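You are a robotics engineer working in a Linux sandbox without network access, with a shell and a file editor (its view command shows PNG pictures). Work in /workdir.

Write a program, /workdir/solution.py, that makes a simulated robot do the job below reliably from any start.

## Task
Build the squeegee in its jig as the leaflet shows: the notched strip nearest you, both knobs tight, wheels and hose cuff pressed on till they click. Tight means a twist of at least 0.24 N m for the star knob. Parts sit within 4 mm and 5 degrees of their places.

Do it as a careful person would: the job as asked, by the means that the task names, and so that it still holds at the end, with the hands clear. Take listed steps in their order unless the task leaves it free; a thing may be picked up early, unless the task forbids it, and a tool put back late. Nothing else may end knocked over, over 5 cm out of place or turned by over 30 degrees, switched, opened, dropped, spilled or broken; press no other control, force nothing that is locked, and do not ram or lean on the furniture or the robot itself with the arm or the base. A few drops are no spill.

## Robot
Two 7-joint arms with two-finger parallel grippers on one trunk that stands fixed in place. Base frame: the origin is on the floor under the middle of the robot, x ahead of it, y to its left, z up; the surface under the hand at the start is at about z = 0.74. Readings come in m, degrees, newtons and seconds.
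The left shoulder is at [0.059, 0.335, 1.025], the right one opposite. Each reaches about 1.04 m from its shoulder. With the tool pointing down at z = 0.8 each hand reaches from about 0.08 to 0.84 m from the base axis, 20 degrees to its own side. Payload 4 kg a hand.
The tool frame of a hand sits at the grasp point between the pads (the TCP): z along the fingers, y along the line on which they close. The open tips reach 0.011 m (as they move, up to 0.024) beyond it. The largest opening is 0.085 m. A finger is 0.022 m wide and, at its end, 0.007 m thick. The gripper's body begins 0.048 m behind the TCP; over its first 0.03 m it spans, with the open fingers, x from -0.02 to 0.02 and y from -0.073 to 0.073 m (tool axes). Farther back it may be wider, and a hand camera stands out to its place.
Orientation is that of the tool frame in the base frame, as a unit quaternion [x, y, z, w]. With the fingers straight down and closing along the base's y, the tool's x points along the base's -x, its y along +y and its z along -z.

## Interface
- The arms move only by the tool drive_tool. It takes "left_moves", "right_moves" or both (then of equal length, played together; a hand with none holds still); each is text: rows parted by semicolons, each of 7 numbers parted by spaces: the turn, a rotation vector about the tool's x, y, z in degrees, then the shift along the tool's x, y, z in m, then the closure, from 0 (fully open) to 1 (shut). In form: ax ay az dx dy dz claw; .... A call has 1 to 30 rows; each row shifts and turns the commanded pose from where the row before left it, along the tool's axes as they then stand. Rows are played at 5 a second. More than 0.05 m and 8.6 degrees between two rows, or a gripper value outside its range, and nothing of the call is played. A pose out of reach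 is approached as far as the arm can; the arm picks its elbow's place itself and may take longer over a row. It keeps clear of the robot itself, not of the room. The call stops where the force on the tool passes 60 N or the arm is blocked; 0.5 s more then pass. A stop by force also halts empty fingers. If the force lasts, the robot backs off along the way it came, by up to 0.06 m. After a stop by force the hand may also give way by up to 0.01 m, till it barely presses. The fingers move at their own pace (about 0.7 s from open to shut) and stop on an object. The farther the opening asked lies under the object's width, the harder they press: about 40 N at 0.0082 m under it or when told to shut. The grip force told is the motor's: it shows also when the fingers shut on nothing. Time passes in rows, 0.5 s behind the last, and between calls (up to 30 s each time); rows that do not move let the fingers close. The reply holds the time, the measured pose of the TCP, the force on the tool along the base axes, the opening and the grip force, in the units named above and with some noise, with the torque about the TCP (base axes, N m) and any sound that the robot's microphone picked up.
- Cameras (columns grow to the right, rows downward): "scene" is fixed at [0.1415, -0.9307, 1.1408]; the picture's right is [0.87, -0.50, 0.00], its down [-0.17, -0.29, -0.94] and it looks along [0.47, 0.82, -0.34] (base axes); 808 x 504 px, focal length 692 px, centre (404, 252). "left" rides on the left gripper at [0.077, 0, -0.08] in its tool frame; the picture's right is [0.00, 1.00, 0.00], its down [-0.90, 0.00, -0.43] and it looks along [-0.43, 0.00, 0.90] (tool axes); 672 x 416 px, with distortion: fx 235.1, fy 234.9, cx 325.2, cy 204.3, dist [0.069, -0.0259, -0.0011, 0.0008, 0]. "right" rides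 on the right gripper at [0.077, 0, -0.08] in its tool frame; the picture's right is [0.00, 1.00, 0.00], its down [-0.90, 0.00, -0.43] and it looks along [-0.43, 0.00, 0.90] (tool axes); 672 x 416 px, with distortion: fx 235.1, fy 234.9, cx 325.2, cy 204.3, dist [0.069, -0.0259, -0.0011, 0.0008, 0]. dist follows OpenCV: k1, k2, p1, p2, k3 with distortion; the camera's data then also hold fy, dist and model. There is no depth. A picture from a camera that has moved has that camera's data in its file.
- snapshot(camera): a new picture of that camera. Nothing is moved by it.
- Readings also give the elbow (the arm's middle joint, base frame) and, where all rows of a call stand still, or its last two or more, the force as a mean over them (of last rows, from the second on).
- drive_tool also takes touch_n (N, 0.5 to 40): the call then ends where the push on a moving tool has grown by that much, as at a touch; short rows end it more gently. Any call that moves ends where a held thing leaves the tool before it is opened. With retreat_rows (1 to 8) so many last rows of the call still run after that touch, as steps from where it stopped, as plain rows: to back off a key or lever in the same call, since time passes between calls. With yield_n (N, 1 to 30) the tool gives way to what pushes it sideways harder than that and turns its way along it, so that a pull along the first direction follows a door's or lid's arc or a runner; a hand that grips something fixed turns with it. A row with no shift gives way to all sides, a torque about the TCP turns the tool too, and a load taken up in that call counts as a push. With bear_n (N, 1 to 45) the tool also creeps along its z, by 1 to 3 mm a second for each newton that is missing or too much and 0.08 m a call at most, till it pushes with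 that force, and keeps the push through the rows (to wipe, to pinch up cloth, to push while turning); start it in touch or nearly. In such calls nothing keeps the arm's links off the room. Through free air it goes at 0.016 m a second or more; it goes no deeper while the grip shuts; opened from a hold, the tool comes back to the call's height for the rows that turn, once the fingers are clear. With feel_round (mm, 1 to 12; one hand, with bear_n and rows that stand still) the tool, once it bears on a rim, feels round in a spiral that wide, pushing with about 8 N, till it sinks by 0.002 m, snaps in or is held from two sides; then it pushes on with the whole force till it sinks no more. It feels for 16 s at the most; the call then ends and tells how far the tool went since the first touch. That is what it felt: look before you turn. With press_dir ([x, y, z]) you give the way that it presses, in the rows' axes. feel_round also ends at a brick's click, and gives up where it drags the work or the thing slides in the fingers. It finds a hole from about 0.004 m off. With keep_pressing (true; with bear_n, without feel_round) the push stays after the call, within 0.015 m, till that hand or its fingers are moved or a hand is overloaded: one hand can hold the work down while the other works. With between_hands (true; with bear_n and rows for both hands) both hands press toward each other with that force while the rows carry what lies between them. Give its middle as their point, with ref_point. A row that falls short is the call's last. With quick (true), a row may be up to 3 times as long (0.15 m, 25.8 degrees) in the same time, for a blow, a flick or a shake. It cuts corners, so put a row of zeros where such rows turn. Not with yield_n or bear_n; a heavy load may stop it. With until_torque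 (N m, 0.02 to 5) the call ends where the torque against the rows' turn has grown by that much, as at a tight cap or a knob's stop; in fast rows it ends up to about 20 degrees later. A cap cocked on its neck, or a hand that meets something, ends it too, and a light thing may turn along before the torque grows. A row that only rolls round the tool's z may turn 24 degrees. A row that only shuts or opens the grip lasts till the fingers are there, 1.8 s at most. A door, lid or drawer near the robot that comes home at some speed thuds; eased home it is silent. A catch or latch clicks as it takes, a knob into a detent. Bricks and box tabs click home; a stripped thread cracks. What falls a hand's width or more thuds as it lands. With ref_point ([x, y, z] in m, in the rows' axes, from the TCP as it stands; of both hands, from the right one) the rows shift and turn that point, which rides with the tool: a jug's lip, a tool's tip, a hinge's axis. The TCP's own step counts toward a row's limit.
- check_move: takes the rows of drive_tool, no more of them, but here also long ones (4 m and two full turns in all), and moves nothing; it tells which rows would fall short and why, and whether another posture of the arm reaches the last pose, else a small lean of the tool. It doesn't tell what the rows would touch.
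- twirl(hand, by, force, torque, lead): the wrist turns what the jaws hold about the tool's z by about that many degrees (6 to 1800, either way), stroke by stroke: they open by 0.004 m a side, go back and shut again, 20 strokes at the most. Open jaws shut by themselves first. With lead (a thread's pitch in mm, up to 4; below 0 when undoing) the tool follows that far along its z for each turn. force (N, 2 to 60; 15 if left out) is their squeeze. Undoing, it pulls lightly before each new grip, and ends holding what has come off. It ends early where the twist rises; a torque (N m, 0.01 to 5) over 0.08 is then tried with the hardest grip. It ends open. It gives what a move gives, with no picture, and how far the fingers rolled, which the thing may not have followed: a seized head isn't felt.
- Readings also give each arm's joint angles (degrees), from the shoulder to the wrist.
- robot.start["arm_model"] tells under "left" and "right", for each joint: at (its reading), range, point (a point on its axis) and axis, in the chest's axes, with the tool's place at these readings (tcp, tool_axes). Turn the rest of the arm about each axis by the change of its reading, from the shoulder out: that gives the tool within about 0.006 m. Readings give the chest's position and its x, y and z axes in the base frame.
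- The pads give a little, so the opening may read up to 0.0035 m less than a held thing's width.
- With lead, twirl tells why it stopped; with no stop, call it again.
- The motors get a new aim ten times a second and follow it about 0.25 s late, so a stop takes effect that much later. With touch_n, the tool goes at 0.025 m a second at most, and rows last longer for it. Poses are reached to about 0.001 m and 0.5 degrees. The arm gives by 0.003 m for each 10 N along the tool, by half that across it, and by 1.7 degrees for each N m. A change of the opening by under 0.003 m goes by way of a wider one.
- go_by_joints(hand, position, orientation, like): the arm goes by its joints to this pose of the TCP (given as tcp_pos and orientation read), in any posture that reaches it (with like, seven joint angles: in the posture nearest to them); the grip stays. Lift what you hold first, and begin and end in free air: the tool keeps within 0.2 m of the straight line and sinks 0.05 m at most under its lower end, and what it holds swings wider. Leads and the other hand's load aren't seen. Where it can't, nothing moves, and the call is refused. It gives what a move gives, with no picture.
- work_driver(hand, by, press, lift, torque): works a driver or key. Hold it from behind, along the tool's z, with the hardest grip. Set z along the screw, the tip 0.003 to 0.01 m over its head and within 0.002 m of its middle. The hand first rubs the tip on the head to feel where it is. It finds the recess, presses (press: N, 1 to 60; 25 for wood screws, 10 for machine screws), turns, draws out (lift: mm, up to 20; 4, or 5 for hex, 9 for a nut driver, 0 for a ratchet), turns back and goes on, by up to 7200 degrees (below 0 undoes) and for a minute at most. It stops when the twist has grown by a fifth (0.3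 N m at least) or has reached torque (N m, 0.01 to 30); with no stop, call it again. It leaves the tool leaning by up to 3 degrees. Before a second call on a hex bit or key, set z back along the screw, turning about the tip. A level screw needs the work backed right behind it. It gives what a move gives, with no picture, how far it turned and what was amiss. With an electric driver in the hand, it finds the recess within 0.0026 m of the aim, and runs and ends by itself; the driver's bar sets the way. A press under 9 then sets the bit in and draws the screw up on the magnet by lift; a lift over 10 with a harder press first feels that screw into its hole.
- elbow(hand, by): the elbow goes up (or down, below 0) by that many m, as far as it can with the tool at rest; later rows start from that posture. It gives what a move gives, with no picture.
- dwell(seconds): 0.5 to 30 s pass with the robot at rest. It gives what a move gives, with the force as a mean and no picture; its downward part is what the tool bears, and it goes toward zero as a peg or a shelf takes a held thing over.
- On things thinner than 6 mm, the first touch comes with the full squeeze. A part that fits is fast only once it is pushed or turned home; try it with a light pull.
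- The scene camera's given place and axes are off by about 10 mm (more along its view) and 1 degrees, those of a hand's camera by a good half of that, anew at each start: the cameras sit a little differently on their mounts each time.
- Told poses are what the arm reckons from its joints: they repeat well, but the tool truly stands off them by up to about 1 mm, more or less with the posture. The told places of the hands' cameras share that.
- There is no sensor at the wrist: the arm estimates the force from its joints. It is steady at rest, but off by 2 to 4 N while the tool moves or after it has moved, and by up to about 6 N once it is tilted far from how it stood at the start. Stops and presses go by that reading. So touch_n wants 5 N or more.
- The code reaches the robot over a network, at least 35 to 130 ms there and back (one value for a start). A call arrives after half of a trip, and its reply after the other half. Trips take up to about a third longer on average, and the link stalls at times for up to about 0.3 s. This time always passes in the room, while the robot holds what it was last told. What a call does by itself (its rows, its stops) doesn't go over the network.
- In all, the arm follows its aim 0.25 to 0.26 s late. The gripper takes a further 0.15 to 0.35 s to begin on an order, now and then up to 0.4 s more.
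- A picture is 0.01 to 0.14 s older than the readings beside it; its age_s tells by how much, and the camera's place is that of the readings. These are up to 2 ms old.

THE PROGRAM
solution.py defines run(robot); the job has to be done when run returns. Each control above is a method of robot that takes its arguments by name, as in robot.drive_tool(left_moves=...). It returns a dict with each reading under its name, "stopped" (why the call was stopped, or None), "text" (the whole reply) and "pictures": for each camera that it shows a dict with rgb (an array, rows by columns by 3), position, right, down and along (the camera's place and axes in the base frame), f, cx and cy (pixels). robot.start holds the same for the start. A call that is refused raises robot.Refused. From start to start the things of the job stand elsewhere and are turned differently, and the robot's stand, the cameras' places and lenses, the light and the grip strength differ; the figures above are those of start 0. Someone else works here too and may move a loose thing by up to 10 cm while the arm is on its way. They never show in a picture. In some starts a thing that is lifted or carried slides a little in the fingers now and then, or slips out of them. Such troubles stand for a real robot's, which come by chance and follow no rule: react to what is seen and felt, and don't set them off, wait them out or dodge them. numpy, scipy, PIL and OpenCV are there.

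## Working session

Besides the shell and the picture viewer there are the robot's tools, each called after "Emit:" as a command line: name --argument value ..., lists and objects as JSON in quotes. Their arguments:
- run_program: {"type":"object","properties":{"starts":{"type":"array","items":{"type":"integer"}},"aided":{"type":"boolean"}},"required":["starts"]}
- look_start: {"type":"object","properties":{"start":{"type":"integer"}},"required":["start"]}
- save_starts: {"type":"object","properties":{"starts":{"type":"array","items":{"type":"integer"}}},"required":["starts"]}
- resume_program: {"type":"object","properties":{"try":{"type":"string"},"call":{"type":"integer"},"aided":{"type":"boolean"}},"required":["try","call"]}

Start 0 reads:
t: 0.0
left_tcp_pos: [0.5041, 0.2028, 1.0164]
left_orientation: [0.0, 1.0, 0.0, 0.0]
left_contact_force: [0.0, 0.0, 0.0]
left_moment: [0.0, 0.0, 0.0]
left_gripper_width: 0.0853
left_grasp_force: 0.1
left_joint angles: [-15.1, 30.7, -51.0, 82.7, 23.9, 77.9, 143.2]
left_elbow: [0.261, 0.3919, 1.3887]
right_tcp_pos: [0.4943, -0.2262, 1.063]
right_orientation: [0.001, 1.0, 0.0, 0.0]
right_contact_force: [0.0, 0.0, 0.0]
right_moment: [0.0, 0.0, 0.0]
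right_gripper_width: 0.0853
right_grasp_force: 0.0
right_joint angles: [-21.6, 28.7, -57.8, 79.0, 24.0, 85.2, 145.1]
right_elbow: [0.2399, -0.4101, 1.3962]
chest position: [-0.0, -0.0001, 1.0248]
chest axes: [[1.0, 0.0, 0.0], [0.0, 1.0, 0.0], [0.0, 0.0, 1.0]]
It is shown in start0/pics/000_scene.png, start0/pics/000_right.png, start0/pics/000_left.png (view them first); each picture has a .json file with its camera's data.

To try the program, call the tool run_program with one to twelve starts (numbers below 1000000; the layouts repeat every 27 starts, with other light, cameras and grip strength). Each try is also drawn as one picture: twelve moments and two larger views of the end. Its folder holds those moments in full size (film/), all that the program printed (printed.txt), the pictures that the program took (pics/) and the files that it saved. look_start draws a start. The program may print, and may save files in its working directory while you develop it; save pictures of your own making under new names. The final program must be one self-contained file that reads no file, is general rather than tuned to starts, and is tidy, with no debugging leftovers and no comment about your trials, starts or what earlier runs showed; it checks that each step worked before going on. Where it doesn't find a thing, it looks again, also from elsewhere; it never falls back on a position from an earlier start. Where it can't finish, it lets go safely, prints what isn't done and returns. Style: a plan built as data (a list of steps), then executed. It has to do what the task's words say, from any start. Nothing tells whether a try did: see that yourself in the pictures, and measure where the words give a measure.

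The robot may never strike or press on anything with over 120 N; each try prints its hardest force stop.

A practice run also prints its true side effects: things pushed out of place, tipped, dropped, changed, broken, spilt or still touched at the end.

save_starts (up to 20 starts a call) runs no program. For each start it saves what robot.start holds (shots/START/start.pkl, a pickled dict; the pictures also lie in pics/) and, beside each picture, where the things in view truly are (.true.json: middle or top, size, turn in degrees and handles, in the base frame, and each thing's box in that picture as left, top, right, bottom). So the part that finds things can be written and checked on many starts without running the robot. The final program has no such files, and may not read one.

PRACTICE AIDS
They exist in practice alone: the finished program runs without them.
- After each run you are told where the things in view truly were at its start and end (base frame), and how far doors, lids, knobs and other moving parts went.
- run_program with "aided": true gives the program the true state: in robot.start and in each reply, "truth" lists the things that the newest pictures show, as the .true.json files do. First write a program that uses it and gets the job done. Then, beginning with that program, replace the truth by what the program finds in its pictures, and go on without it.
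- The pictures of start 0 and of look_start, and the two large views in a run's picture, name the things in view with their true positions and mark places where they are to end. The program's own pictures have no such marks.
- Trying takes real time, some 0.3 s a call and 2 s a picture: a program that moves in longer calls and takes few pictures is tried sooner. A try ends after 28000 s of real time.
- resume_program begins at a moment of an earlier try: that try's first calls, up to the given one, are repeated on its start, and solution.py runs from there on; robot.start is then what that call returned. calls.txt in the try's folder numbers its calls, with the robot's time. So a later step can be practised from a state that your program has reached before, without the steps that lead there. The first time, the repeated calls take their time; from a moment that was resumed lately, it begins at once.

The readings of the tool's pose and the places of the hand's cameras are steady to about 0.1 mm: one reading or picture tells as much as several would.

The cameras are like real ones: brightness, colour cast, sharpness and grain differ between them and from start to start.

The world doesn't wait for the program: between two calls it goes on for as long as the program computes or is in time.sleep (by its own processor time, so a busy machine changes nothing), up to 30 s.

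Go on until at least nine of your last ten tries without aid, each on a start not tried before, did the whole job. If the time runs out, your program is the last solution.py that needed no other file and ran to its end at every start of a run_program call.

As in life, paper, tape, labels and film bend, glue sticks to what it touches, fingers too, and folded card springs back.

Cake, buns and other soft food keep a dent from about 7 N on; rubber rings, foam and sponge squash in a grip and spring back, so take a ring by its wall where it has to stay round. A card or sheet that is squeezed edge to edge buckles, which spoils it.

```bash
cd /workdir; ls -laR . | head -50; cat start0/pics/*.json; nproc; free -g
```

```text
.:
total 16
drwxr-xr-x  4 agent agent 4096 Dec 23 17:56 .
drwxr-xr-x 22 root  root  4096 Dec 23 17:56 ..
drwxr-xr-x  2 agent agent 4096 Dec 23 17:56 pics
drwxr-xr-x  3 agent agent 4096 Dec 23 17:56 start0

./pics:
total 8
drwxr-xr-x 2 agent agent 4096 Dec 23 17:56 .
drwxr-xr-x 4 agent agent 4096 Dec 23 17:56 ..

./start0:
total 12
drwxr-xr-x 3 agent agent 4096 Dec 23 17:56 .
drwxr-xr-x 4 agent agent 4096 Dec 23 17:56 ..
drwxr-xr-x 2 agent agent 4096 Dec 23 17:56 pics

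./start0/pics:
total 1212
drwxr-xr-x 2 agent agent   4096 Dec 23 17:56 .
drwxr-xr-x 3 agent agent   4096 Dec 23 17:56 ..
-rw-r--r-- 1 agent agent    275 Jan  1  1970 000_left.json
-rw-r--r-- 1 agent agent 324832 Jan  1  1970 000_left.png
-rw-r--r-- 1 agent agent    276 Jan  1  1970 000_right.json
-rw-r--r-- 1 agent agent 385823 Jan  1  1970 000_right.png
-rw-r--r-- 1 agent agent    197 Jan  1  1970 000_scene.json
-rw-r--r-- 1 agent agent 500289 Jan  1  1970 000_scene.png
{"position": [0.4274, 0.2029, 1.0959], "right": [-0.0003, 1.0, -0.0007], "down": [0.9023, 0.0006, 0.4312], "along": [0.4312, -0.0005, -0.9023], "f": 235.1, "cx": 325.2, "cy": 204.3, "fy": 234.9, "dist": [0.069, -0.0259, -0.0011, 0.0008, 0], "model": "radial", "age_s": 0.026}{"position": [0.4173, -0.2261, 1.1435], "right": [0.0012, 1.0, -0.0002], "down": [0.9023, -0.0009, 0.4311], "along": [0.4311, -0.0007, -0.9023], "f": 235.1, "cx": 325.2, "cy": 204.3, "fy": 234.9, "dist": [0.069, -0.0259, -0.0011, 0.0008, 0], "model": "radial", "age_s": 0.043}{"position": [0.1415, -0.9307, 1.1408], "right": [0.8673, -0.4978, 0.0], "down": [-0.1671, -0.2911, -0.942], "along": [0.4689, 0.817, -0.3356], "f": 692.4, "cx": 404.0, "cy": 252.0, "age_s": 0.047}2
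               total        used        free      shared  buff/cache   available
Mem:               3           0           3           0           0           3
Swap:              0           0           0
```

View /workdir/start0/pics/000_scene.png

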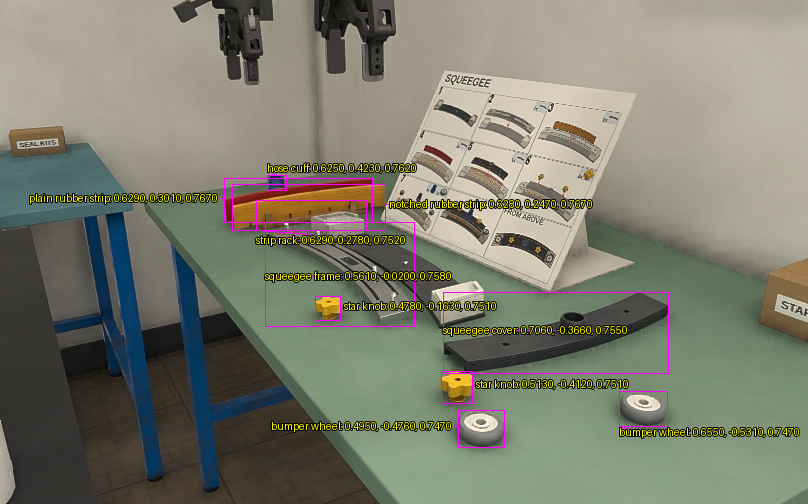

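View /workdir/start0/pics/000_right.png

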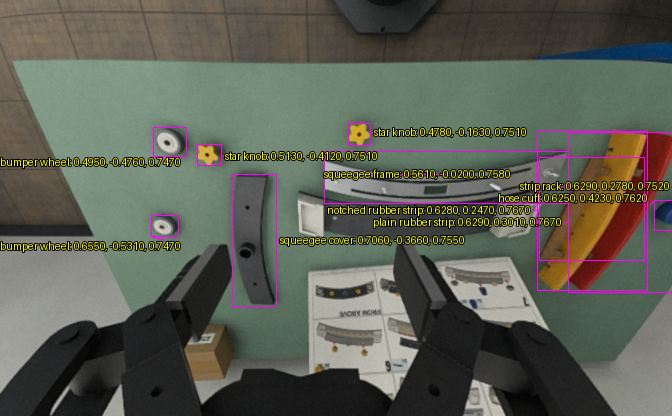

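View /workdir/start0/pics/000_left.png

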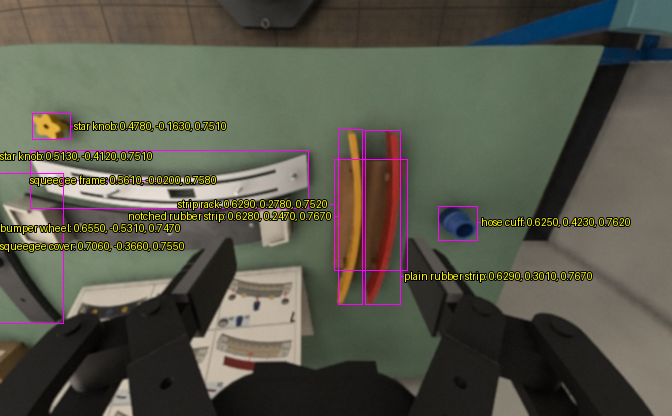

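Emit:
save_starts --starts '[0,1,2,3,4,5,6,7,8,9,10,11,12,13,14,15,16,17,18,19]'

```text
shots/0: start.pkl, pics/000_scene.true.json, pics/000_right.true.json, pics/000_left.true.json
shots/1: start.pkl, pics/000_scene.true.json, pics/000_right.true.json, pics/000_left.true.json
shots/2: start.pkl, pics/000_scene.true.json, pics/000_right.true.json, pics/000_left.true.json
shots/3: start.pkl, pics/000_scene.true.json, pics/000_right.true.json, pics/000_left.true.json
shots/4: start.pkl, pics/000_scene.true.json, pics/000_right.true.json, pics/000_left.true.json
shots/5: start.pkl, pics/000_scene.true.json, pics/000_right.true.json, pics/000_left.true.json
shots/6: start.pkl, pics/000_scene.true.json, pics/000_right.true.json, pics/000_left.true.json
shots/7: start.pkl, pics/000_scene.true.json, pics/000_right.true.json, pics/000_left.true.json
shots/8: start.pkl, pics/000_scene.true.json, pics/000_right.true.json, pics/000_left.true.json
shots/9: start.pkl, pics/000_scene.true.json, pics/000_right.true.json, pics/000_left.true.json
shots/10: start.pkl, pics/000_scene.true.json, pics/000_right.true.json, pics/000_left.true.json
shots/11: start.pkl, pics/000_scene.true.json, pics/000_right.true.json, pics/000_left.true.json
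shots/12: start.pkl, pics/000_scene.true.json, pics/000_right.true.json, pics/000_left.true.json
shots/13: start.pkl, pics/000_scene.true.json, pics/000_right.true.json, pics/000_left.true.json
shots/14: start.pkl, pics/000_scene.true.json, pics/000_right.true.json, pics/000_left.true.json
shots/15: start.pkl, pics/000_scene.true.json, pics/000_right.true.json, pics/000_left.true.json
shots/16: start.pkl, pics/000_scene.true.json, pics/000_right.true.json, pics/000_left.true.json
shots/17: start.pkl, pics/000_scene.true.json, pics/000_right.true.json, pics/000_left.true.json
shots/18: start.pkl, pics/000_scene.true.json, pics/000_right.true.json, pics/000_left.true.json
shots/19: start.pkl, pics/000_scene.true.json, pics/000_right.true.json, pics/000_left.true.json
```

Emit:
look_start --start 1

```text
t: 0.0
left_tcp_pos: [0.5066, 0.1964, 0.9918]
left_orientation: [-0.001, 1.0, 0.0, 0.0]
left_contact_force: [0.0, 0.0, 0.0]
left_moment: [0.0, 0.0, 0.0]
left_gripper_width: 0.0853
left_grasp_force: 0.0
left_joint angles: [-8.1, 29.2, -39.0, 85.0, 18.8, 72.5, 146.9]
left_elbow: [0.2579, 0.365, 1.394]
right_tcp_pos: [0.4247, -0.1762, 1.0964]
right_orientation: [0.0, 1.0, 0.001, 0.001]
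right_contact_force: [0.0, 0.0, 0.0]
right_moment: [0.0, 0.0, 0.0]
right_gripper_width: 0.0853
right_grasp_force: 0.0
right_joint angles: [-12.1, 16.5, -47.2, 83.2, 12.1, 85.4, 145.1]
right_elbow: [0.1709, -0.3611, 1.4299]
chest position: [0.0002, 0.0002, 1.0247]
chest axes: [[1.0, 0.0004, 0.0], [-0.0004, 1.0, 0.0], [0.0, 0.0, 1.0]]
pictures: runs/002_start1/pics/000_scene.png, runs/002_start1/pics/000_right.png, runs/002_start1/pics/000_left.png
```

```bash
cd /workdir; ls shots/0 shots/0/pics; cat shots/0/pics/000_scene.true.json; echo; cat shots/0/pics/000_left.true.json; python3 -c "
import pickle
s=pickle.load(open('shots/0/start.pkl','rb'))
for k,v in s.items():
    if k!='pictures': print(k,repr(v))
    else:
        for c,p in v.items(): print(c,{a:(b if a!='rgb' else b.shape) for a,b in p.items()})
"; python3 -c "import cv2,scipy,numpy;print(cv2.__version__,scipy.__version__,numpy.__version__)"; pip list 2>/dev/null
```

```text
shots/0:
pics
start.pkl

shots/0/pics:
000_left.json
000_left.png
000_left.true.json
000_right.json
000_right.png
000_right.true.json
000_scene.json
000_scene.png
000_scene.true.json
{"time_s": 0.0, "things": [{"name": "squeegee frame", "centre": [0.561, -0.02, 0.758], "size": [0.4, 0.086, 0.036], "yaw": -88.0, "tilt": 0, "foot_top_z": [0.74, 0.776], "box": [265, 222, 414, 326]}, {"name": "notched rubber strip", "centre": [0.628, 0.247, 0.767], "size": [0.3, 0.028, 0.043], "yaw": -1.0, "tilt": 0, "foot_top_z": [0.746, 0.789], "box": [232, 184, 385, 230]}, {"name": "plain rubber strip", "centre": [0.629, 0.301, 0.767], "size": [0.3, 0.028, 0.043], "yaw": -1.0, "tilt": 0, "foot_top_z": [0.746, 0.789], "box": [224, 178, 372, 222]}, {"name": "squeegee cover", "centre": [0.706, -0.366, 0.755], "size": [0.31, 0.073, 0.031], "yaw": 177.0, "tilt":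 0, "foot_top_z": [0.74, 0.771], "box": [443, 292, 668, 373]}, {"name": "star knob", "centre": [0.478, -0.163, 0.751], "size": [0.032, 0.033, 0.023], "yaw": 83.0, "tilt": 0, "foot_top_z": [0.74, 0.763], "box": [315, 296, 340, 320]}, {"name": "star knob", "centre": [0.513, -0.412, 0.751], "size": [0.032, 0.033, 0.023], "yaw": -2.0, "tilt": 0, "foot_top_z": [0.74, 0.763], "box": [441, 371, 472, 403]}, {"name": "bumper wheel", "centre": [0.655, -0.531, 0.747], "size": [0.044, 0.044, 0.014], "yaw": 150.0, "tilt": 0, "foot_top_z": [0.74, 0.754], "box": [619, 391, 667, 426]}, {"name": "bumper wheel", "centre": [0.495, -0.476, 0.747], "size": [0.044, 0.044, 0.014], "yaw": -94.0, "tilt": 0, "foot_top_z": [0.74, 0.754], "box": [458, 410, 504, 447]}, {"name": "hose cuff", "centre": [0.625, 0.423, 0.762], "size": [0.041, 0.041, 0.044], "yaw": -50.0, "tilt": 0, "foot_top_z": [0.74, 0.784], "box": [267, 175, 286, 190]}, {"name": "strip rack", "centre": [0.629, 0.278, 0.752], "size": [0.21, 0.104, 0.024], "yaw": -1.0, "tilt": 0, "foot_top_z": [0.74, 0.764], "box": [256, 200, 366, 230]}]}
{"time_s": 0.0, "things": [{"name": "squeegee frame", "centre": [0.561, -0.02, 0.758], "size": [0.4, 0.086, 0.036], "yaw": -88.0, "tilt": 0, "foot_top_z": [0.74, 0.776], "box": [30, 150, 308, 208]}, {"name": "notched rubber strip", "centre": [0.628, 0.247, 0.767], "size": [0.3, 0.028, 0.043], "yaw": -1.0, "tilt": 0, "foot_top_z": [0.746, 0.789], "box": [338, 129, 362, 304]}, {"name": "plain rubber strip", "centre": [0.629, 0.301, 0.767], "size": [0.3, 0.028, 0.043], "yaw": -1.0, "tilt": 0, "foot_top_z": [0.746, 0.789], "box": [365, 130, 400, 304]}, {"name": "squeegee cover", "centre": [0.706, -0.366, 0.755], "size": [0.31, 0.073, 0.031], "yaw": 177.0, "tilt": 0, "foot_top_z": [0.74, 0.771], "box": [-51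, 173, 63, 323]}, {"name": "star knob", "centre": [0.478, -0.163, 0.751], "size": [0.032, 0.033, 0.023], "yaw": 83.0, "tilt": 0, "foot_top_z": [0.74, 0.763], "box": [32, 113, 70, 139]}, {"name": "star knob", "centre": [0.513, -0.412, 0.751], "size": [0.032, 0.033, 0.023], "yaw": -2.0, "tilt": 0, "foot_top_z": [0.74, 0.763], "box": [-78, 143, -62, 168]}, {"name": "bumper wheel", "centre": [0.655, -0.531, 0.747], "size": [0.044, 0.044, 0.014], "yaw": 150.0, "tilt": 0, "foot_top_z": [0.74, 0.754], "box": [-79, 218, -64, 243]}, {"name": "bumper wheel", "centre": [0.495, -0.476, 0.747], "size": [0.044, 0.044, 0.014], "yaw": -94.0, "tilt": 0, "foot_top_z": [0.74, 0.754]}, {"name": "hose cuff", "centre": [0.625, 0.423, 0.762], "size": [0.041, 0.041, 0.044], "yaw": -50.0, "tilt": 0, "foot_top_z": [0.74, 0.784], "box": [438, 206, 477, 240]}, {"name": "strip rack", "centre": [0.629, 0.278, 0.752], "size": [0.21, 0.104, 0.024], "yaw": -1.0, "tilt": 0, "foot_top_z": [0.74, 0.764], "box": [334, 159, 407, 270]}]}stopped None
text 't: 0.0\nleft_tcp_pos: [0.5041, 0.2028, 1.0164]\nleft_orientation: [0.0, 1.0, 0.0, 0.0]\nleft_contact_force: [0.0, 0.0, 0.0]\nleft_moment: [0.0, 0.0, 0.0]\nleft_gripper_width: 0.0853\nleft_grasp_force: 0.1\nleft_joint angles: [-15.1, 30.7, -51.0, 82.7, 23.9, 77.9, 143.2]\nleft_elbow: [0.261, 0.3919, 1.3887]\nright_tcp_pos: [0.4943, -0.2262, 1.063]\nright_orientation: [0.001, 1.0, 0.0, 0.0]\nright_contact_force: [0.0, 0.0, 0.0]\nright_moment: [0.0, 0.0, 0.0]\nright_gripper_width: 0.0853\nright_grasp_force: 0.0\nright_joint angles: [-21.6, 28.7, -57.8, 79.0, 24.0, 85.2, 145.1]\nright_elbow: [0.2399, -0.4101, 1.3962]\nchest position: [-0.0, -0.0001, 1.0248]\nchest axes: [[1.0, 0.0, 0.0], [0.0, 1.0, 0.0], [0.0, 0.0, 1.0]]'
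t 0.0
left_tcp_pos [0.5041, 0.2028, 1.0164]
left_orientation [0.0, 1.0, 0.0, 0.0]
left_contact_force [0.0, 0.0, 0.0]
left_moment [0.0, 0.0, 0.0]
left_gripper_width 0.0853
left_grasp_force 0.1
left_joint angles [-15.1, 30.7, -51.0, 82.7, 23.9, 77.9, 143.2]
left_elbow [0.261, 0.3919, 1.3887]
right_tcp_pos [0.4943, -0.2262, 1.063]
right_orientation [0.001, 1.0, 0.0, 0.0]
right_contact_force [0.0, 0.0, 0.0]
right_moment [0.0, 0.0, 0.0]
right_gripper_width 0.0853
right_grasp_force 0.0
right_joint angles [-21.6, 28.7, -57.8, 79.0, 24.0, 85.2, 145.1]
right_elbow [0.2399, -0.4101, 1.3962]
chest position [-0.0, -0.0001, 1.0248]
chest axes [[1.0, 0.0, 0.0], [0.0, 1.0, 0.0], [0.0, 0.0, 1.0]]
scene {'position': array([ 0.1415, -0.9307,  1.1408]), 'right': array([ 0.8673, -0.4978,  0.    ]), 'down': array([-0.1671, -0.2911, -0.942 ]), 'along': array([ 0.4689,  0.817 , -0.3356]), 'f': 692.4, 'cx': 404.0, 'cy': 252.0, 'age_s': 0.047, 'rgb': (504, 808, 3)}
right {'position': array([ 0.4173, -0.2261,  1.1435]), 'right': array([ 1.2e-03,  1.0e+00, -2.0e-04]), 'down': array([ 9.023e-01, -9.000e-04,  4.311e-01]), 'along': array([ 4.311e-01, -7.000e-04, -9.023e-01]), 'f': 235.1, 'cx': 325.2, 'cy': 204.3, 'fy': 234.9, 'dist': array([ 0.069 , -0.0259, -0.0011,  0.0008,  0.    ]), 'model': 'radial', 'age_s': 0.043, 'rgb': (416, 672, 3)}
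left {'position': array([0.4274, 0.2029, 1.0959]), 'right': array([-3.e-04,  1.e+00, -7.e-04]), 'down': array([9.023e-01, 6.000e-04, 4.312e-01]), 'along': array([ 4.312e-01, -5.000e-04, -9.023e-01]), 'f': 235.1, 'cx': 325.2, 'cy': 204.3, 'fy': 234.9, 'dist': array([ 0.069 , -0.0259, -0.0011,  0.0008,  0.    ]), 'model': 'radial', 'age_s': 0.026, 'rgb': (416, 672, 3)}
arm_model {'left': {'at': [-15.14, 30.71, -50.96, 82.66, 23.92, 77.91, 143.17], 'range': [[-175.0, 175.0], [-126.0, 126.0], [-175.0, 175.0], [2.0, 145.0], [-175.0, 175.0], [-117.0, 117.0], [-175.0, 175.0]], 'point': [[0.06, 0.33, -0.1284], [0.0586, 0.3352, 0.0], [0.1607, 0.3694, 0.1809], [0.2613, 0.3925, 0.3643], [0.4214, 0.2653, 0.3232], [0.5042, 0.2031, 0.301], [0.5041, 0.2029, 0.1336]], 'axis': [[0.0, 0.0, -1.0], [-0.2612, 0.9653, 0.0], [0.493, 0.1334, 0.8597], [0.48, 0.7824, -0.3967], [0.7826, -0.5863, -0.2093], [0.5995, 0.8004, -0.0002], [0.0001, -0.0004, -1.0]], 'slides': [False, False, False, False, False, False, False], 'tcp': [0.5041, 0.2028, -0.0085], 'tool_axes': [[-1.0, 0.0001, -0.0001], [0.0001, 1.0, -0.0004], [0.0001, -0.0004, -1.0]]}, 'right': {'at': [-21.57, 28.69, -57.75, 79.01, 24.05, 85.16, 145.07], 'range': [[-175.0, 175.0], [-126.0, 126.0], [-175.0, 175.0], [2.0, 145.0], [-175.0, 175.0], [-117.0, 117.0], [-175.0, 175.0]], 'point': [[0.06, -0.33, -0.1284], [0.058, -0.335, 0.0], [0.1496, -0.3781, 0.1845], [0.2404, -0.4103, 0.3717], [0.4077, -0.2867, 0.3567], [0.4942, -0.2262, 0.3478], [0.4941, -0.2261, 0.1803]], 'axis': [[0.0, 0.0, 1.0], [0.3677, 0.93, 0.0], [-0.4465, 0.1765, -0.8772], [-0.4937, 0.769, 0.4061], [-0.8177, -0.5694, 0.0842], [-0.5715, 0.8206, 0.0], [-0.0001, -0.0001, 1.0]], 'slides': [False, False, False, False, False, False, False], 'tcp': [0.4941, -0.2261, 0.0383], 'tool_axes':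 [[-1.0, 0.0013, -0.0001], [0.0013, 1.0, 0.0001], [0.0001, 0.0001, -1.0]]}}
4.12.0 1.16.1 2.3.5
```

View /workdir/runs/002_start1/pics/000_scene.png

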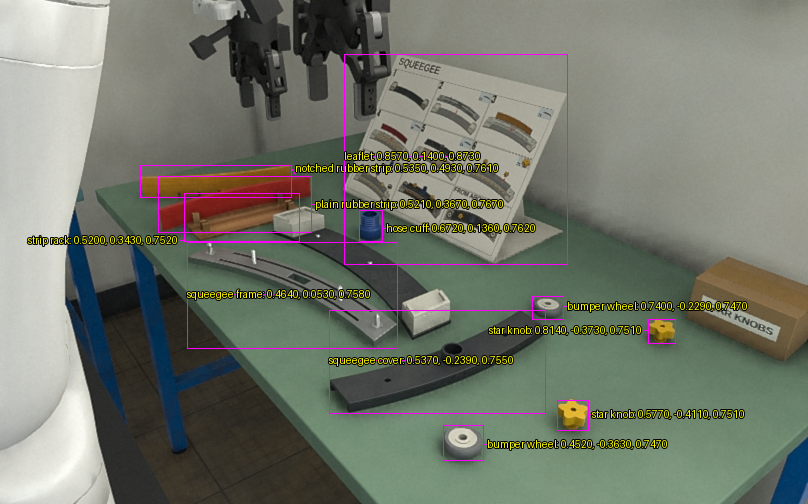

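View /workdir/shots/0/pics/000_scene.png

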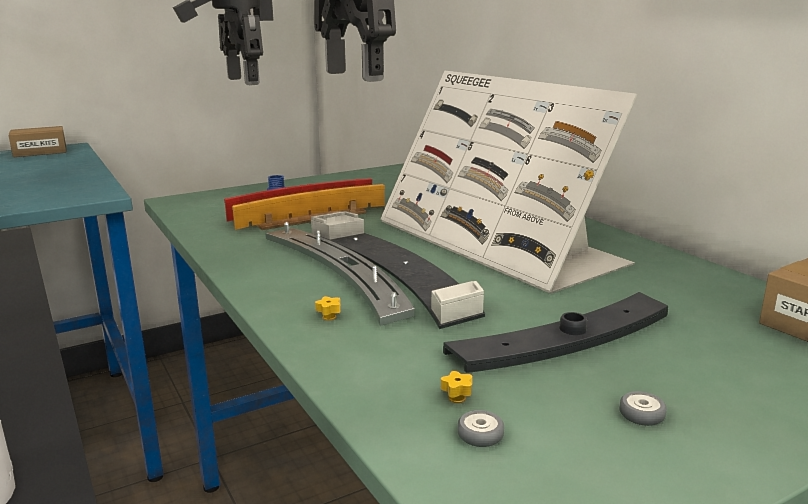

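Emit:
save_starts --starts '[20,21,22,23,24,25,26,27,28,29,30,31,32,33,34,35,36,37,38,39]'

```text
shots/20: start.pkl, pics/000_scene.true.json, pics/000_right.true.json, pics/000_left.true.json
shots/21: start.pkl, pics/000_scene.true.json, pics/000_right.true.json, pics/000_left.true.json
shots/22: start.pkl, pics/000_scene.true.json, pics/000_right.true.json, pics/000_left.true.json
shots/23: start.pkl, pics/000_scene.true.json, pics/000_right.true.json, pics/000_left.true.json
shots/24: start.pkl, pics/000_scene.true.json, pics/000_right.true.json, pics/000_left.true.json
shots/25: start.pkl, pics/000_scene.true.json, pics/000_right.true.json, pics/000_left.true.json
shots/26: start.pkl, pics/000_scene.true.json, pics/000_right.true.json, pics/000_left.true.json
shots/27: start.pkl, pics/000_scene.true.json, pics/000_right.true.json, pics/000_left.true.json
shots/28: start.pkl, pics/000_scene.true.json, pics/000_right.true.json, pics/000_left.true.json
shots/29: start.pkl, pics/000_scene.true.json, pics/000_right.true.json, pics/000_left.true.json
shots/30: start.pkl, pics/000_scene.true.json, pics/000_right.true.json, pics/000_left.true.json
shots/31: start.pkl, pics/000_scene.true.json, pics/000_right.true.json, pics/000_left.true.json
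shots/32: start.pkl, pics/000_scene.true.json, pics/000_right.true.json, pics/000_left.true.json
shots/33: start.pkl, pics/000_scene.true.json, pics/000_right.true.json, pics/000_left.true.json
shots/34: start.pkl, pics/000_scene.true.json, pics/000_right.true.json, pics/000_left.true.json
shots/35: start.pkl, pics/000_scene.true.json, pics/000_right.true.json, pics/000_left.true.json
shots/36: start.pkl, pics/000_scene.true.json, pics/000_right.true.json, pics/000_left.true.json
shots/37: start.pkl, pics/000_scene.true.json, pics/000_right.true.json, pics/000_left.true.json
shots/38: start.pkl, pics/000_scene.true.json, pics/000_right.true.json, pics/000_left.true.json
shots/39: start.pkl, pics/000_scene.true.json, pics/000_right.true.json, pics/000_left.true.json
```

```bash
cd /workdir; mkdir -p dev; cat > dev/tab.py <<'E'
import json,sys,glob,pickle
for s in range(0,30):
    T={}
    for c in ['scene','left','right']:
        for t in json.load(open(f'shots/{s}/pics/000_{c}.true.json'))['things']:
            T[(t['name'],tuple(t['centre']))]=t
    st=pickle.load(open(f'shots/{s}/start.pkl','rb'))
    print('==',s,st['left_tcp_pos'],st['right_tcp_pos'],st['pictures']['scene']['position'])
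    for k in sorted(T):
        t=T[k]; print('  ',t['name'],t['centre'],t['size'],t['yaw'],t['tilt'],t['foot_top_z'], {a:b for a,b in t.items() if a not in ('name','centre','size','yaw','tilt','foot_top_z','box')} or '')
E
python3 dev/tab.py | head -190
```

```text
== 0 [0.5041, 0.2028, 1.0164] [0.4943, -0.2262, 1.063] [ 0.1415 -0.9307  1.1408]
   bumper wheel [0.495, -0.476, 0.747] [0.044, 0.044, 0.014] -94.0 0 [0.74, 0.754] 
   bumper wheel [0.655, -0.531, 0.747] [0.044, 0.044, 0.014] 150.0 0 [0.74, 0.754] 
   hose cuff [0.625, 0.423, 0.762] [0.041, 0.041, 0.044] -50.0 0 [0.74, 0.784] 
   notched rubber strip [0.628, 0.247, 0.767] [0.3, 0.028, 0.043] -1.0 0 [0.746, 0.789] 
   plain rubber strip [0.629, 0.301, 0.767] [0.3, 0.028, 0.043] -1.0 0 [0.746, 0.789] 
   squeegee cover [0.706, -0.366, 0.755] [0.31, 0.073, 0.031] 177.0 0 [0.74, 0.771] 
   squeegee frame [0.561, -0.02, 0.758] [0.4, 0.086, 0.036] -88.0 0 [0.74, 0.776] 
   star knob [0.478, -0.163, 0.751] [0.032, 0.033, 0.023] 83.0 0 [0.74, 0.763] 
   star knob [0.513, -0.412, 0.751] [0.032, 0.033, 0.023] -2.0 0 [0.74, 0.763] 
   strip rack [0.629, 0.278, 0.752] [0.21, 0.104, 0.024] -1.0 0 [0.74, 0.764] 
== 1 [0.5066, 0.1964, 0.9918] [0.4247, -0.1762, 1.0964] [ 0.0629 -0.7567  1.2886]
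   bumper wheel [0.452, -0.363, 0.747] [0.044, 0.044, 0.014] -106.0 0 [0.74, 0.754] 
   bumper wheel [0.74, -0.229, 0.747] [0.044, 0.044, 0.014] 105.0 0 [0.74, 0.754] 
   hose cuff [0.672, 0.136, 0.762] [0.041, 0.041, 0.044] 56.0 0 [0.74, 0.784] 
   leaflet [0.857, 0.14, 0.873] [0.42, 0.193, 0.265] -86.0 0 [0.74, 1.005] 
   notched rubber strip [0.535, 0.493, 0.761] [0.3, 0.028, 0.043] 157.0 0 [0.74, 0.783] 
   plain rubber strip [0.521, 0.367, 0.767] [0.3, 0.028, 0.043] -3.0 0 [0.746, 0.789] 
   squeegee cover [0.537, -0.239, 0.755] [0.31, 0.073, 0.031] 175.0 0 [0.74, 0.771] 
   squeegee frame [0.464, 0.053, 0.758] [0.4, 0.086, 0.036] -74.0 0 [0.74, 0.776] 
   star knob [0.577, -0.411, 0.751] [0.032, 0.033, 0.023] 120.0 0 [0.74, 0.763] 
   star knob [0.814, -0.373, 0.751] [0.032, 0.033, 0.023] -10.0 0 [0.74, 0.763] 
   strip rack [0.52, 0.343, 0.752] [0.21, 0.104, 0.024] -3.0 0 [0.74, 0.764] 
== 2 [0.415, 0.1985, 1.0828] [0.4851, -0.2458, 1.0342] [0.0584 1.1321 1.2322]
   bumper wheel [0.447, -0.507, 0.747] [0.044, 0.044, 0.014] -114.0 0 [0.74, 0.754] 
   bumper wheel [0.808, -0.358, 0.747] [0.044, 0.044, 0.014] 42.0 0 [0.74, 0.754] 
   hose cuff [0.598, 0.377, 0.762] [0.041, 0.041, 0.044] -106.0 0 [0.74, 0.784] 
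   notched rubber strip [0.649, 0.062, 0.753] [0.3, 0.028, 0.043] -110.0 85 [0.734, 0.772] 
   plain rubber strip [0.456, 0.294, 0.767] [0.3, 0.028, 0.043] 1.0 0 [0.746, 0.789] 
   squeegee cover [0.547, -0.378, 0.755] [0.31, 0.073, 0.031] -167.0 0 [0.74, 0.771] 
   squeegee frame [0.373, -0.084, 0.758] [0.4, 0.086, 0.036] 89.0 0 [0.74, 0.776] 
   star knob [0.611, -0.192, 0.751] [0.032, 0.033, 0.023] 177.0 0 [0.74, 0.763] 
   star knob [0.618, -0.535, 0.751] [0.032, 0.033, 0.023] 65.0 0 [0.74, 0.763] 
   strip rack [0.456, 0.271, 0.752] [0.21, 0.104, 0.024] 1.0 0 [0.74, 0.764] 
== 3 [0.4528, 0.0808, 1.0329] [0.4795, -0.2547, 0.9957] [-0.1314 -1.4118  1.2543]
   bumper wheel [0.457, -0.368, 0.747] [0.044, 0.044, 0.014] -135.0 0 [0.74, 0.754] 
   bumper wheel [0.564, -0.125, 0.747] [0.044, 0.044, 0.014] 130.0 0 [0.74, 0.754] 
   hose cuff [0.423, 0.342, 0.762] [0.041, 0.041, 0.044] 179.0 0 [0.74, 0.784] 
   leaflet [0.767, 0.007, 0.873] [0.42, 0.193, 0.265] -78.0 0 [0.74, 1.005] 
   notched rubber strip [0.421, 0.192, 0.767] [0.3, 0.028, 0.043] -2.0 0 [0.746, 0.789] 
   plain rubber strip [0.426, 0.129, 0.761] [0.3, 0.028, 0.043] -177.0 0 [0.74, 0.783] 
   squeegee cover [0.679, -0.506, 0.755] [0.31, 0.073, 0.031] 110.0 0 [0.74, 0.771] 
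   squeegee frame [0.342, -0.13, 0.758] [0.4, 0.086, 0.036] 97.0 0 [0.74, 0.776] 
   star knob [0.453, -0.566, 0.751] [0.032, 0.033, 0.023] 80.0 0 [0.74, 0.763] 
   star knob [0.535, -0.308, 0.751] [0.032, 0.033, 0.023] -58.0 0 [0.74, 0.763] 
   strip rack [0.422, 0.223, 0.752] [0.21, 0.104, 0.024] -2.0 0 [0.74, 0.764] 
== 4 [0.4806, 0.254, 1.0021] [0.4351, -0.1478, 1.0818] [0.2288 1.006  1.104 ]
   bumper wheel [0.601, -0.095, 0.747] [0.044, 0.044, 0.014] -53.0 0 [0.74, 0.754] 
   bumper wheel [0.684, -0.239, 0.747] [0.044, 0.044, 0.014] 80.0 0 [0.74, 0.754] 
   hose cuff [0.615, 0.528, 0.762] [0.041, 0.041, 0.044] -146.0 0 [0.74, 0.784] 
   leaflet [0.789, 0.094, 0.873] [0.42, 0.193, 0.265] -94.0 0 [0.74, 1.005] 
   notched rubber strip [0.452, 0.347, 0.767] [0.3, 0.028, 0.043] -15.0 0 [0.746, 0.789] 
   plain rubber strip [0.466, 0.399, 0.767] [0.3, 0.028, 0.043] -15.0 0 [0.746, 0.789] 
   squeegee cover [0.459, -0.239, 0.755] [0.31, 0.073, 0.031] -167.0 0 [0.74, 0.771] 
   squeegee frame [0.417, 0.057, 0.758] [0.4, 0.086, 0.036] -81.0 0 [0.74, 0.776] 
   star knob [0.506, -0.402, 0.751] [0.032, 0.033, 0.023] -137.0 0 [0.74, 0.763] 
   star knob [0.713, -0.352, 0.751] [0.032, 0.033, 0.023] -70.0 0 [0.74, 0.763] 
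   strip rack [0.46, 0.377, 0.752] [0.21, 0.104, 0.024] -15.0 0 [0.74, 0.764] 
== 5 [0.4863, 0.2425, 1.0036] [0.4752, -0.2636, 1.0691] [0.2598 0.8521 1.2738]
   bumper wheel [0.656, -0.105, 0.747] [0.044, 0.044, 0.014] 88.0 0 [0.74, 0.754] 
   bumper wheel [0.736, -0.452, 0.747] [0.044, 0.044, 0.014] 77.0 0 [0.74, 0.754] 
   hose cuff [0.393, 0.443, 0.762] [0.041, 0.041, 0.044] 100.0 0 [0.74, 0.784] 
   leaflet [0.859, 0.107, 0.873] [0.42, 0.193, 0.265] -101.0 0 [0.74, 1.005] 
   notched rubber strip [0.554, 0.267, 0.767] [0.3, 0.028, 0.043] 0.0 0 [0.746, 0.789] 
   plain rubber strip [0.554, 0.321, 0.767] [0.3, 0.028, 0.043] 0.0 0 [0.746, 0.789] 
   squeegee cover [0.574, -0.289, 0.755] [0.31, 0.073, 0.031] 177.0 0 [0.74, 0.771] 
   squeegee frame [0.512, 0.02, 0.758] [0.4, 0.086, 0.036] -83.0 0 [0.74, 0.776] 
   star knob [0.477, -0.443, 0.751] [0.032, 0.033, 0.023] -154.0 0 [0.74, 0.763] 
   star knob [0.539, -0.503, 0.751] [0.032, 0.033, 0.023] -163.0 0 [0.74, 0.763] 
   strip rack [0.554, 0.298, 0.752] [0.21, 0.104, 0.024] 0.0 0 [0.74, 0.764] 
== 6 [0.5066, 0.344, 1.0835] [0.4346, -0.1495, 1.0796] [-0.0082  0.8456  1.2868]
   bumper wheel [0.42, -0.33, 0.747] [0.044, 0.044, 0.014] -160.0 0 [0.74, 0.754] 
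   bumper wheel [0.545, -0.485, 0.747] [0.044, 0.044, 0.014] -8.0 0 [0.74, 0.754] 
   hose cuff [0.696, 0.233, 0.762] [0.041, 0.041, 0.044] 124.0 0 [0.74, 0.784] 
   notched rubber strip [0.758, 0.186, 0.761] [0.3, 0.028, 0.043] 90.0 0 [0.74, 0.783] 
   plain rubber strip [0.635, 0.556, 0.761] [0.3, 0.028, 0.043] -13.0 0 [0.74, 0.783] 
   squeegee cover [0.626, -0.249, 0.755] [0.31, 0.073, 0.031] 164.0 0 [0.74, 0.771] 
   squeegee frame [0.498, 0.076, 0.758] [0.4, 0.086, 0.036] -90.0 0 [0.74, 0.776] 
   star knob [0.581, 0.01, 0.751] [0.032, 0.033, 0.023] 77.0 0 [0.74, 0.763] 
   star knob [0.736, -0.413, 0.751] [0.032, 0.033, 0.023] 76.0 0 [0.74, 0.763] 
   strip rack [0.595, 0.349, 0.752] [0.21, 0.104, 0.024] 0.0 0 [0.74, 0.764] 
== 7 [0.481, 0.2518, 1.0756] [0.4128, -0.2021, 1.0987] [-0.036   0.7981  1.1363]
   bumper wheel [0.64, -0.385, 0.747] [0.044, 0.044, 0.014] 69.0 0 [0.74, 0.754] 
   bumper wheel [0.865, -0.354, 0.747] [0.044, 0.044, 0.014] 82.0 0 [0.74, 0.754] 
   hose cuff [0.626, 0.484, 0.762] [0.041, 0.041, 0.044] 106.0 0 [0.74, 0.784] 
   notched rubber strip [0.651, 0.296, 0.767] [0.3, 0.028, 0.043] -6.0 0 [0.746, 0.789] 
   plain rubber strip [0.656, 0.349, 0.767] [0.3, 0.028, 0.043] -6.0 0 [0.746, 0.789] 
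   squeegee cover [0.558, -0.28, 0.755] [0.31, 0.073, 0.031] 177.0 0 [0.74, 0.771] 
   squeegee frame [0.511, 0.02, 0.758] [0.4, 0.086, 0.036] 101.0 0 [0.74, 0.776] 
   star knob [0.503, -0.469, 0.751] [0.032, 0.033, 0.023] -20.0 0 [0.74, 0.763] 
   star knob [0.75, -0.274, 0.751] [0.032, 0.033, 0.023] 168.0 0 [0.74, 0.763] 
   strip rack [0.654, 0.326, 0.752] [0.21, 0.104, 0.024] -6.0 0 [0.74, 0.764] 
== 8 [0.5299, 0.3358, 0.9988] [0.3744, -0.0345, 1.09] [ 0.0821 -0.7092  1.251 ]
   bumper wheel [0.594, -0.37, 0.747] [0.044, 0.044, 0.014] -15.0 0 [0.74, 0.754] 
   bumper wheel [0.666, -0.004, 0.747] [0.044, 0.044, 0.014] -92.0 0 [0.74, 0.754] 
   hose cuff [0.388, 0.587, 0.762] [0.041, 0.041, 0.044] 25.0 0 [0.74, 0.784] 
   notched rubber strip [0.519, 0.407, 0.767] [0.3, 0.028, 0.043] -19.0 0 [0.746, 0.789] 
   plain rubber strip [0.537, 0.457, 0.767] [0.3, 0.028, 0.043] -19.0 0 [0.746, 0.789] 
   squeegee cover [0.558, -0.192, 0.755] [0.31, 0.073, 0.031] -174.0 0 [0.74, 0.771] 
   squeegee frame [0.506, 0.119, 0.758] [0.4, 0.086, 0.036] -81.0 0 [0.74, 0.776] 
   star knob [0.353, -0.152, 0.751] [0.032, 0.033, 0.023] 129.0 0 [0.74, 0.763] 
   star knob [0.635, -0.068, 0.751] [0.032, 0.033, 0.023] 6.0 0 [0.74, 0.763] 
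   strip rack [0.529, 0.435, 0.752] [0.21, 0.104, 0.024] -19.0 0 [0.74, 0.764] 
== 9 [0.3755, 0.0263, 1.0342] [0.5435, -0.4453, 1.0073] [ 0.1591 -1.063   1.1132]
   bumper wheel [0.41, -0.515, 0.747] [0.044, 0.044, 0.014] -42.0 0 [0.74, 0.754] 
   bumper wheel [0.548, -0.514, 0.747] [0.044, 0.044, 0.014] 94.0 0 [0.74, 0.754] 
   hose cuff [0.667, 0.223, 0.762] [0.041, 0.041, 0.044] 41.0 0 [0.74, 0.784] 
   notched rubber strip [0.583, 0.443, 0.761] [0.3, 0.028, 0.043] 180.0 0 [0.74, 0.783] 
   plain rubber strip [0.646, 0.015, 0.761] [0.3, 0.028, 0.043] -91.0 0 [0.74, 0.783] 
   squeegee cover [0.471, -0.372, 0.755] [0.31, 0.073, 0.031] -168.0 0 [0.74, 0.771] 
   squeegee frame [0.377, -0.065, 0.758] [0.4, 0.086, 0.036] 92.0 0 [0.74, 0.776] 
   star knob [0.678, -0.569, 0.751] [0.032, 0.033, 0.023] 122.0 0 [0.74, 0.763] 
   star knob [0.678, -0.297, 0.751] [0.032, 0.033, 0.023] -173.0 0 [0.74, 0.763] 
   star knobs carton [0.895, -0.53, 0.775] [0.14, 0.1, 0.07] -86.0 0 [0.74, 0.81] 
   strip rack [0.495, 0.249, 0.752] [0.21, 0.104, 0.024] 0.0 0 [0.74, 0.764] 
== 10 [0.5418, 0.0405, 1.0827] [0.4854, -0.3652, 1.0847] [-0.0058 -0.9546  1.21  ]
   bumper wheel [0.401, -0.556, 0.747] [0.044, 0.044, 0.014] 57.0 0 [0.74, 0.754] 
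   bumper wheel [0.571, -0.56, 0.747] [0.044, 0.044, 0.014] 142.0 0 [0.74, 0.754] 
   hose cuff [0.476, 0.003, 0.762] [0.041, 0.041, 0.044] -160.0 0 [0.74, 0.784] 
   leaflet [0.806, 0.008, 0.873] [0.42, 0.193, 0.265] -75.0 0 [0.74, 1.005] 
   notched rubber strip [0.564, -0.037, 0.767] [0.3, 0.028, 0.043] -101.0 0 [0.746, 0.789] 
   plain rubber strip [0.561, 0.389, 0.761] [0.3, 0.028, 0.043] 159.0 0 [0.74, 0.783] 
   squeegee cover [0.474, -0.44, 0.755] [0.31, 0.073, 0.031] -180.0 0 [0.74, 0.771] 
   squeegee frame [0.375, -0.133, 0.758] [0.4, 0.086, 0.036] -91.0 0 [0.74, 0.776] 
   star knob [0.469, -0.558, 0.751] [0.032, 0.033, 0.023] 16.0 0 [0.74, 0.763] 
   star knob [0.72, -0.371, 0.751] [0.032, 0.033, 0.023] 45.0 0 [0.74, 0.763] 
   strip rack [0.495, 0.199, 0.752] [0.21, 0.104, 0.024] 0.0 0 [0.74, 0.764] 
== 11 [0.5075, 0.277, 0.9931] [0.5005, -0.2121, 1.033] [ 0.4348 -0.7386  1.2601]
   bumper wheel [0.642, -0.315, 0.747] [0.044, 0.044, 0.014] -53.0 0 [0.74, 0.754] 
   bumper wheel [0.78, -0.046, 0.747] [0.044, 0.044, 0.014] -106.0 0 [0.74, 0.754] 
   hose cuff [0.756, 0.567, 0.762] [0.041, 0.041, 0.044] 83.0 0 [0.74, 0.784] 
   notched rubber strip [0.838, 0.432, 0.757] [0.3, 0.028, 0.043] 154.0 82 [0.737, 0.777] 
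   plain rubber strip [0.721, 0.151, 0.766] [0.3, 0.028, 0.043] -96.0 11 [0.739, 0.793] 
   squeegee cover [0.708, -0.177, 0.755] [0.31, 0.073, 0.031] 6.0 0 [0.74, 0.771] 
   squeegee frame [0.552, 0.111, 0.758] [0.4, 0.086, 0.036] 100.0 0 [0.74, 0.776] 
   star knob [0.515, -0.275, 0.751] [0.032, 0.033, 0.023] 95.0 0 [0.74, 0.763] 
   star knob [0.715, -0.274, 0.751] [0.032, 0.033, 0.023] -54.0 0 [0.74, 0.763] 
   strip rack [0.747, 0.41, 0.752] [0.21, 0.104, 0.024] 1.0 0 [0.74, 0.764] 
== 12 [0.5084, 0.1921, 1.0381] [0.4556, -0.2963, 1.0902] [-0.0608 -1.236   1.2264]
   bumper wheel [0.587, -0.486, 0.747] [0.044, 0.044, 0.014] 72.0 0 [0.74, 0.754] 
   bumper wheel [0.731, -0.527, 0.747] [0.044, 0.044, 0.014] 137.0 0 [0.74, 0.754] 
   hose cuff [0.477, 0.438, 0.762] [0.041, 0.041, 0.044] 20.0 0 [0.74, 0.784] 
   leaflet [0.801, -0.057, 0.873] [0.42, 0.193, 0.265] -94.0 0 [0.74, 1.005] 
   notched rubber strip [0.712, 0.212, 0.767] [0.3, 0.028, 0.043] 2.0 0 [0.746, 0.789] 
   plain rubber strip [0.707, 0.399, 0.753] [0.3, 0.028, 0.043] -107.0 85 [0.733, 0.773] 
   squeegee cover [0.587, -0.363, 0.755] [0.31, 0.073, 0.031] 173.0 0 [0.74, 0.771] 
   squeegee frame [0.563, -0.04, 0.758] [0.4, 0.086, 0.036] -91.0 0 [0.74, 0.776] 
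   star knob [0.478, -0.525, 0.751] [0.032, 0.033, 0.023] -12.0 0 [0.74, 0.763] 
   star knob [0.488, -0.45, 0.751] [0.032, 0.033, 0.023] -92.0 0 [0.74, 0.763] 
   strip rack [0.711, 0.243, 0.752] [0.21, 0.104, 0.024] 2.0 0 [0.74, 0.764] 
== 13 [0.4821, 0.2512, 1.0688] [0.428, -0.1686, 1.0682] [0.1833 0.7433 1.2669]
   bumper wheel [0.588, -0.524, 0.747] [0.044, 0.044, 0.014] 49.0 0 [0.74, 0.754] 
   bumper wheel [0.605, -0.214, 0.747] [0.044, 0.044, 0.014] -1.0 0 [0.74, 0.754] 
   hose cuff [0.34, 0.312, 0.762] [0.041, 0.041, 0.044] 11.0 0 [0.74, 0.784] 
   leaflet [0.775, -0.054, 0.873] [0.42, 0.193, 0.265] -86.0 0 [0.74, 1.005] 
   notched rubber strip [0.582, 0.221, 0.767] [0.3, 0.028, 0.043] 8.0 0 [0.746, 0.789] 
   plain rubber strip [0.548, 0.295, 0.767] [0.3, 0.028, 0.043] 8.0 0 [0.746, 0.789] 
   squeegee cover [0.482, -0.345, 0.755] [0.31, 0.073, 0.031] -179.0 0 [0.74, 0.771] 
   squeegee frame [0.369, -0.062, 0.758] [0.4, 0.086, 0.036] -93.0 0 [0.74, 0.776] 
   star knob [0.432, -0.471, 0.751] [0.032, 0.033, 0.023] 160.0 0 [0.74, 0.763] 
   star knob [0.496, -0.067, 0.751] [0.032, 0.033, 0.023] -105.0 0 [0.74, 0.763] 
   strip rack [0.578, 0.251, 0.752] [0.21, 0.104, 0.024] 8.0 0 [0.74, 0.764] 
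== 14 [0.5191, 0.1611, 0.9966] [0.4976, -0.2184, 1.0467] [-0.0139 -0.8966  1.1728]
   bumper wheel [0.592, -0.455, 0.747] [0.044, 0.044, 0.014] 128.0 0 [0.74, 0.754] 
   bumper wheel [0.597, -0.223, 0.747] [0.044, 0.044, 0.014] -102.0 0 [0.74, 0.754] 
   hose cuff [0.505, 0.472, 0.762] [0.041, 0.041, 0.044] -102.0 0 [0.74, 0.784] 
   leaflet [0.804, -0.034, 0.873] [0.42, 0.193, 0.265] -86.0 0 [0.74, 1.005] 
   notched rubber strip [0.625, 0.094, 0.754] [0.3, 0.028, 0.043] -109.0 88 [0.734, 0.773] 
   plain rubber strip [0.604, 0.358, 0.767] [0.3, 0.028, 0.043] -19.0 0 [0.746, 0.789] 
   squeegee cover [0.575, -0.344, 0.755] [0.31, 0.073, 0.031] 177.0 0 [0.74, 0.771] 
   squeegee frame [0.341, -0.02, 0.758] [0.4, 0.086, 0.036] 85.0 0 [0.74, 0.776] 
   star knob [0.419, -0.512, 0.751] [0.032, 0.033, 0.023] 18.0 0 [0.74, 0.763] 
   star knob [0.444, -0.109, 0.751] [0.032, 0.033, 0.023] 93.0 0 [0.74, 0.763] 
   strip rack [0.597, 0.336, 0.752] [0.21, 0.104, 0.024] -19.0 0 [0.74, 0.764] 
== 15 [0.4438, 0.1198, 1.0772] [0.4299, -0.1632, 1.0558] [-0.2478 -1.147   1.1391]
   bumper wheel [0.64, -0.212, 0.747] [0.044, 0.044, 0.014] -2.0 0 [0.74, 0.754] 
   bumper wheel [0.674, -0.493, 0.747] [0.044, 0.044, 0.014] -41.0 0 [0.74, 0.754] 
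   hose cuff [0.528, 0.518, 0.762] [0.041, 0.041, 0.044] 106.0 0 [0.74, 0.784] 
   notched rubber strip [0.518, 0.255, 0.767] [0.3, 0.028, 0.043] -2.0 0 [0.746, 0.789] 
   plain rubber strip [0.522, 0.401, 0.761] [0.3, 0.028, 0.043] -175.0 0 [0.74, 0.783] 
   squeegee cover [0.486, -0.315, 0.755] [0.31, 0.073, 0.031] -180.0 0 [0.74, 0.771] 
   squeegee frame [0.48, -0.006, 0.758] [0.4, 0.086, 0.036] -92.0 0 [0.74, 0.776] 
   star knob [0.607, -0.53, 0.751] [0.032, 0.033, 0.023] 83.0 0 [0.74, 0.763] 
   star knob [0.698, -0.367, 0.751] [0.032, 0.033, 0.023] -97.0 0 [0.74, 0.763] 
   strip rack [0.519, 0.286, 0.752] [0.21, 0.104, 0.024] -2.0 0 [0.74, 0.764] 
== 16 [0.5079, 0.2888, 1.0104] [0.4328, -0.1566, 1.0915] [ 0.2501 -0.9465  1.1096]
   bumper wheel [0.361, -0.244, 0.747] [0.044, 0.044, 0.014] 90.0 0 [0.74, 0.754] 
   bumper wheel [0.391, -0.331, 0.747] [0.044, 0.044, 0.014] -17.0 0 [0.74, 0.754] 
   hose cuff [0.35, 0.482, 0.762] [0.041, 0.041, 0.044] 39.0 0 [0.74, 0.784] 
   notched rubber strip [0.575, 0.144, 0.767] [0.3, 0.028, 0.043] -101.0 0 [0.746, 0.789] Traceback (most recent call last):
  File "/workdir/dev/tab.py", line 10, in <module>
    t=T[k]; print('  ',t['name'],t['centre'],t['size'],t['yaw'],t['tilt'],t['foot_top_z'], {a:b for a,b in t.items() if a not in ('name','centre','size','yaw','tilt','foot_top_z','box')} or '')
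            ~~~~~^^^^^^^^^^^^^^^^^^^^^^^^^^^^^^^^^^^^^^^^^^^^^^^^^^^^^^^^^^^^^^^^^^^^^^^^^^^^^^^^^^^^^^^^^^^^^^^^^^^^^^^^^^^^^^^^^^^^^^^^^^^^^^^^^^^^^^^^^^^^^^^^^^^^^^^^^^^^^^^^^^^^^^^^^^^^^^^^
BrokenPipeError: [Errno 32] Broken pipe
```

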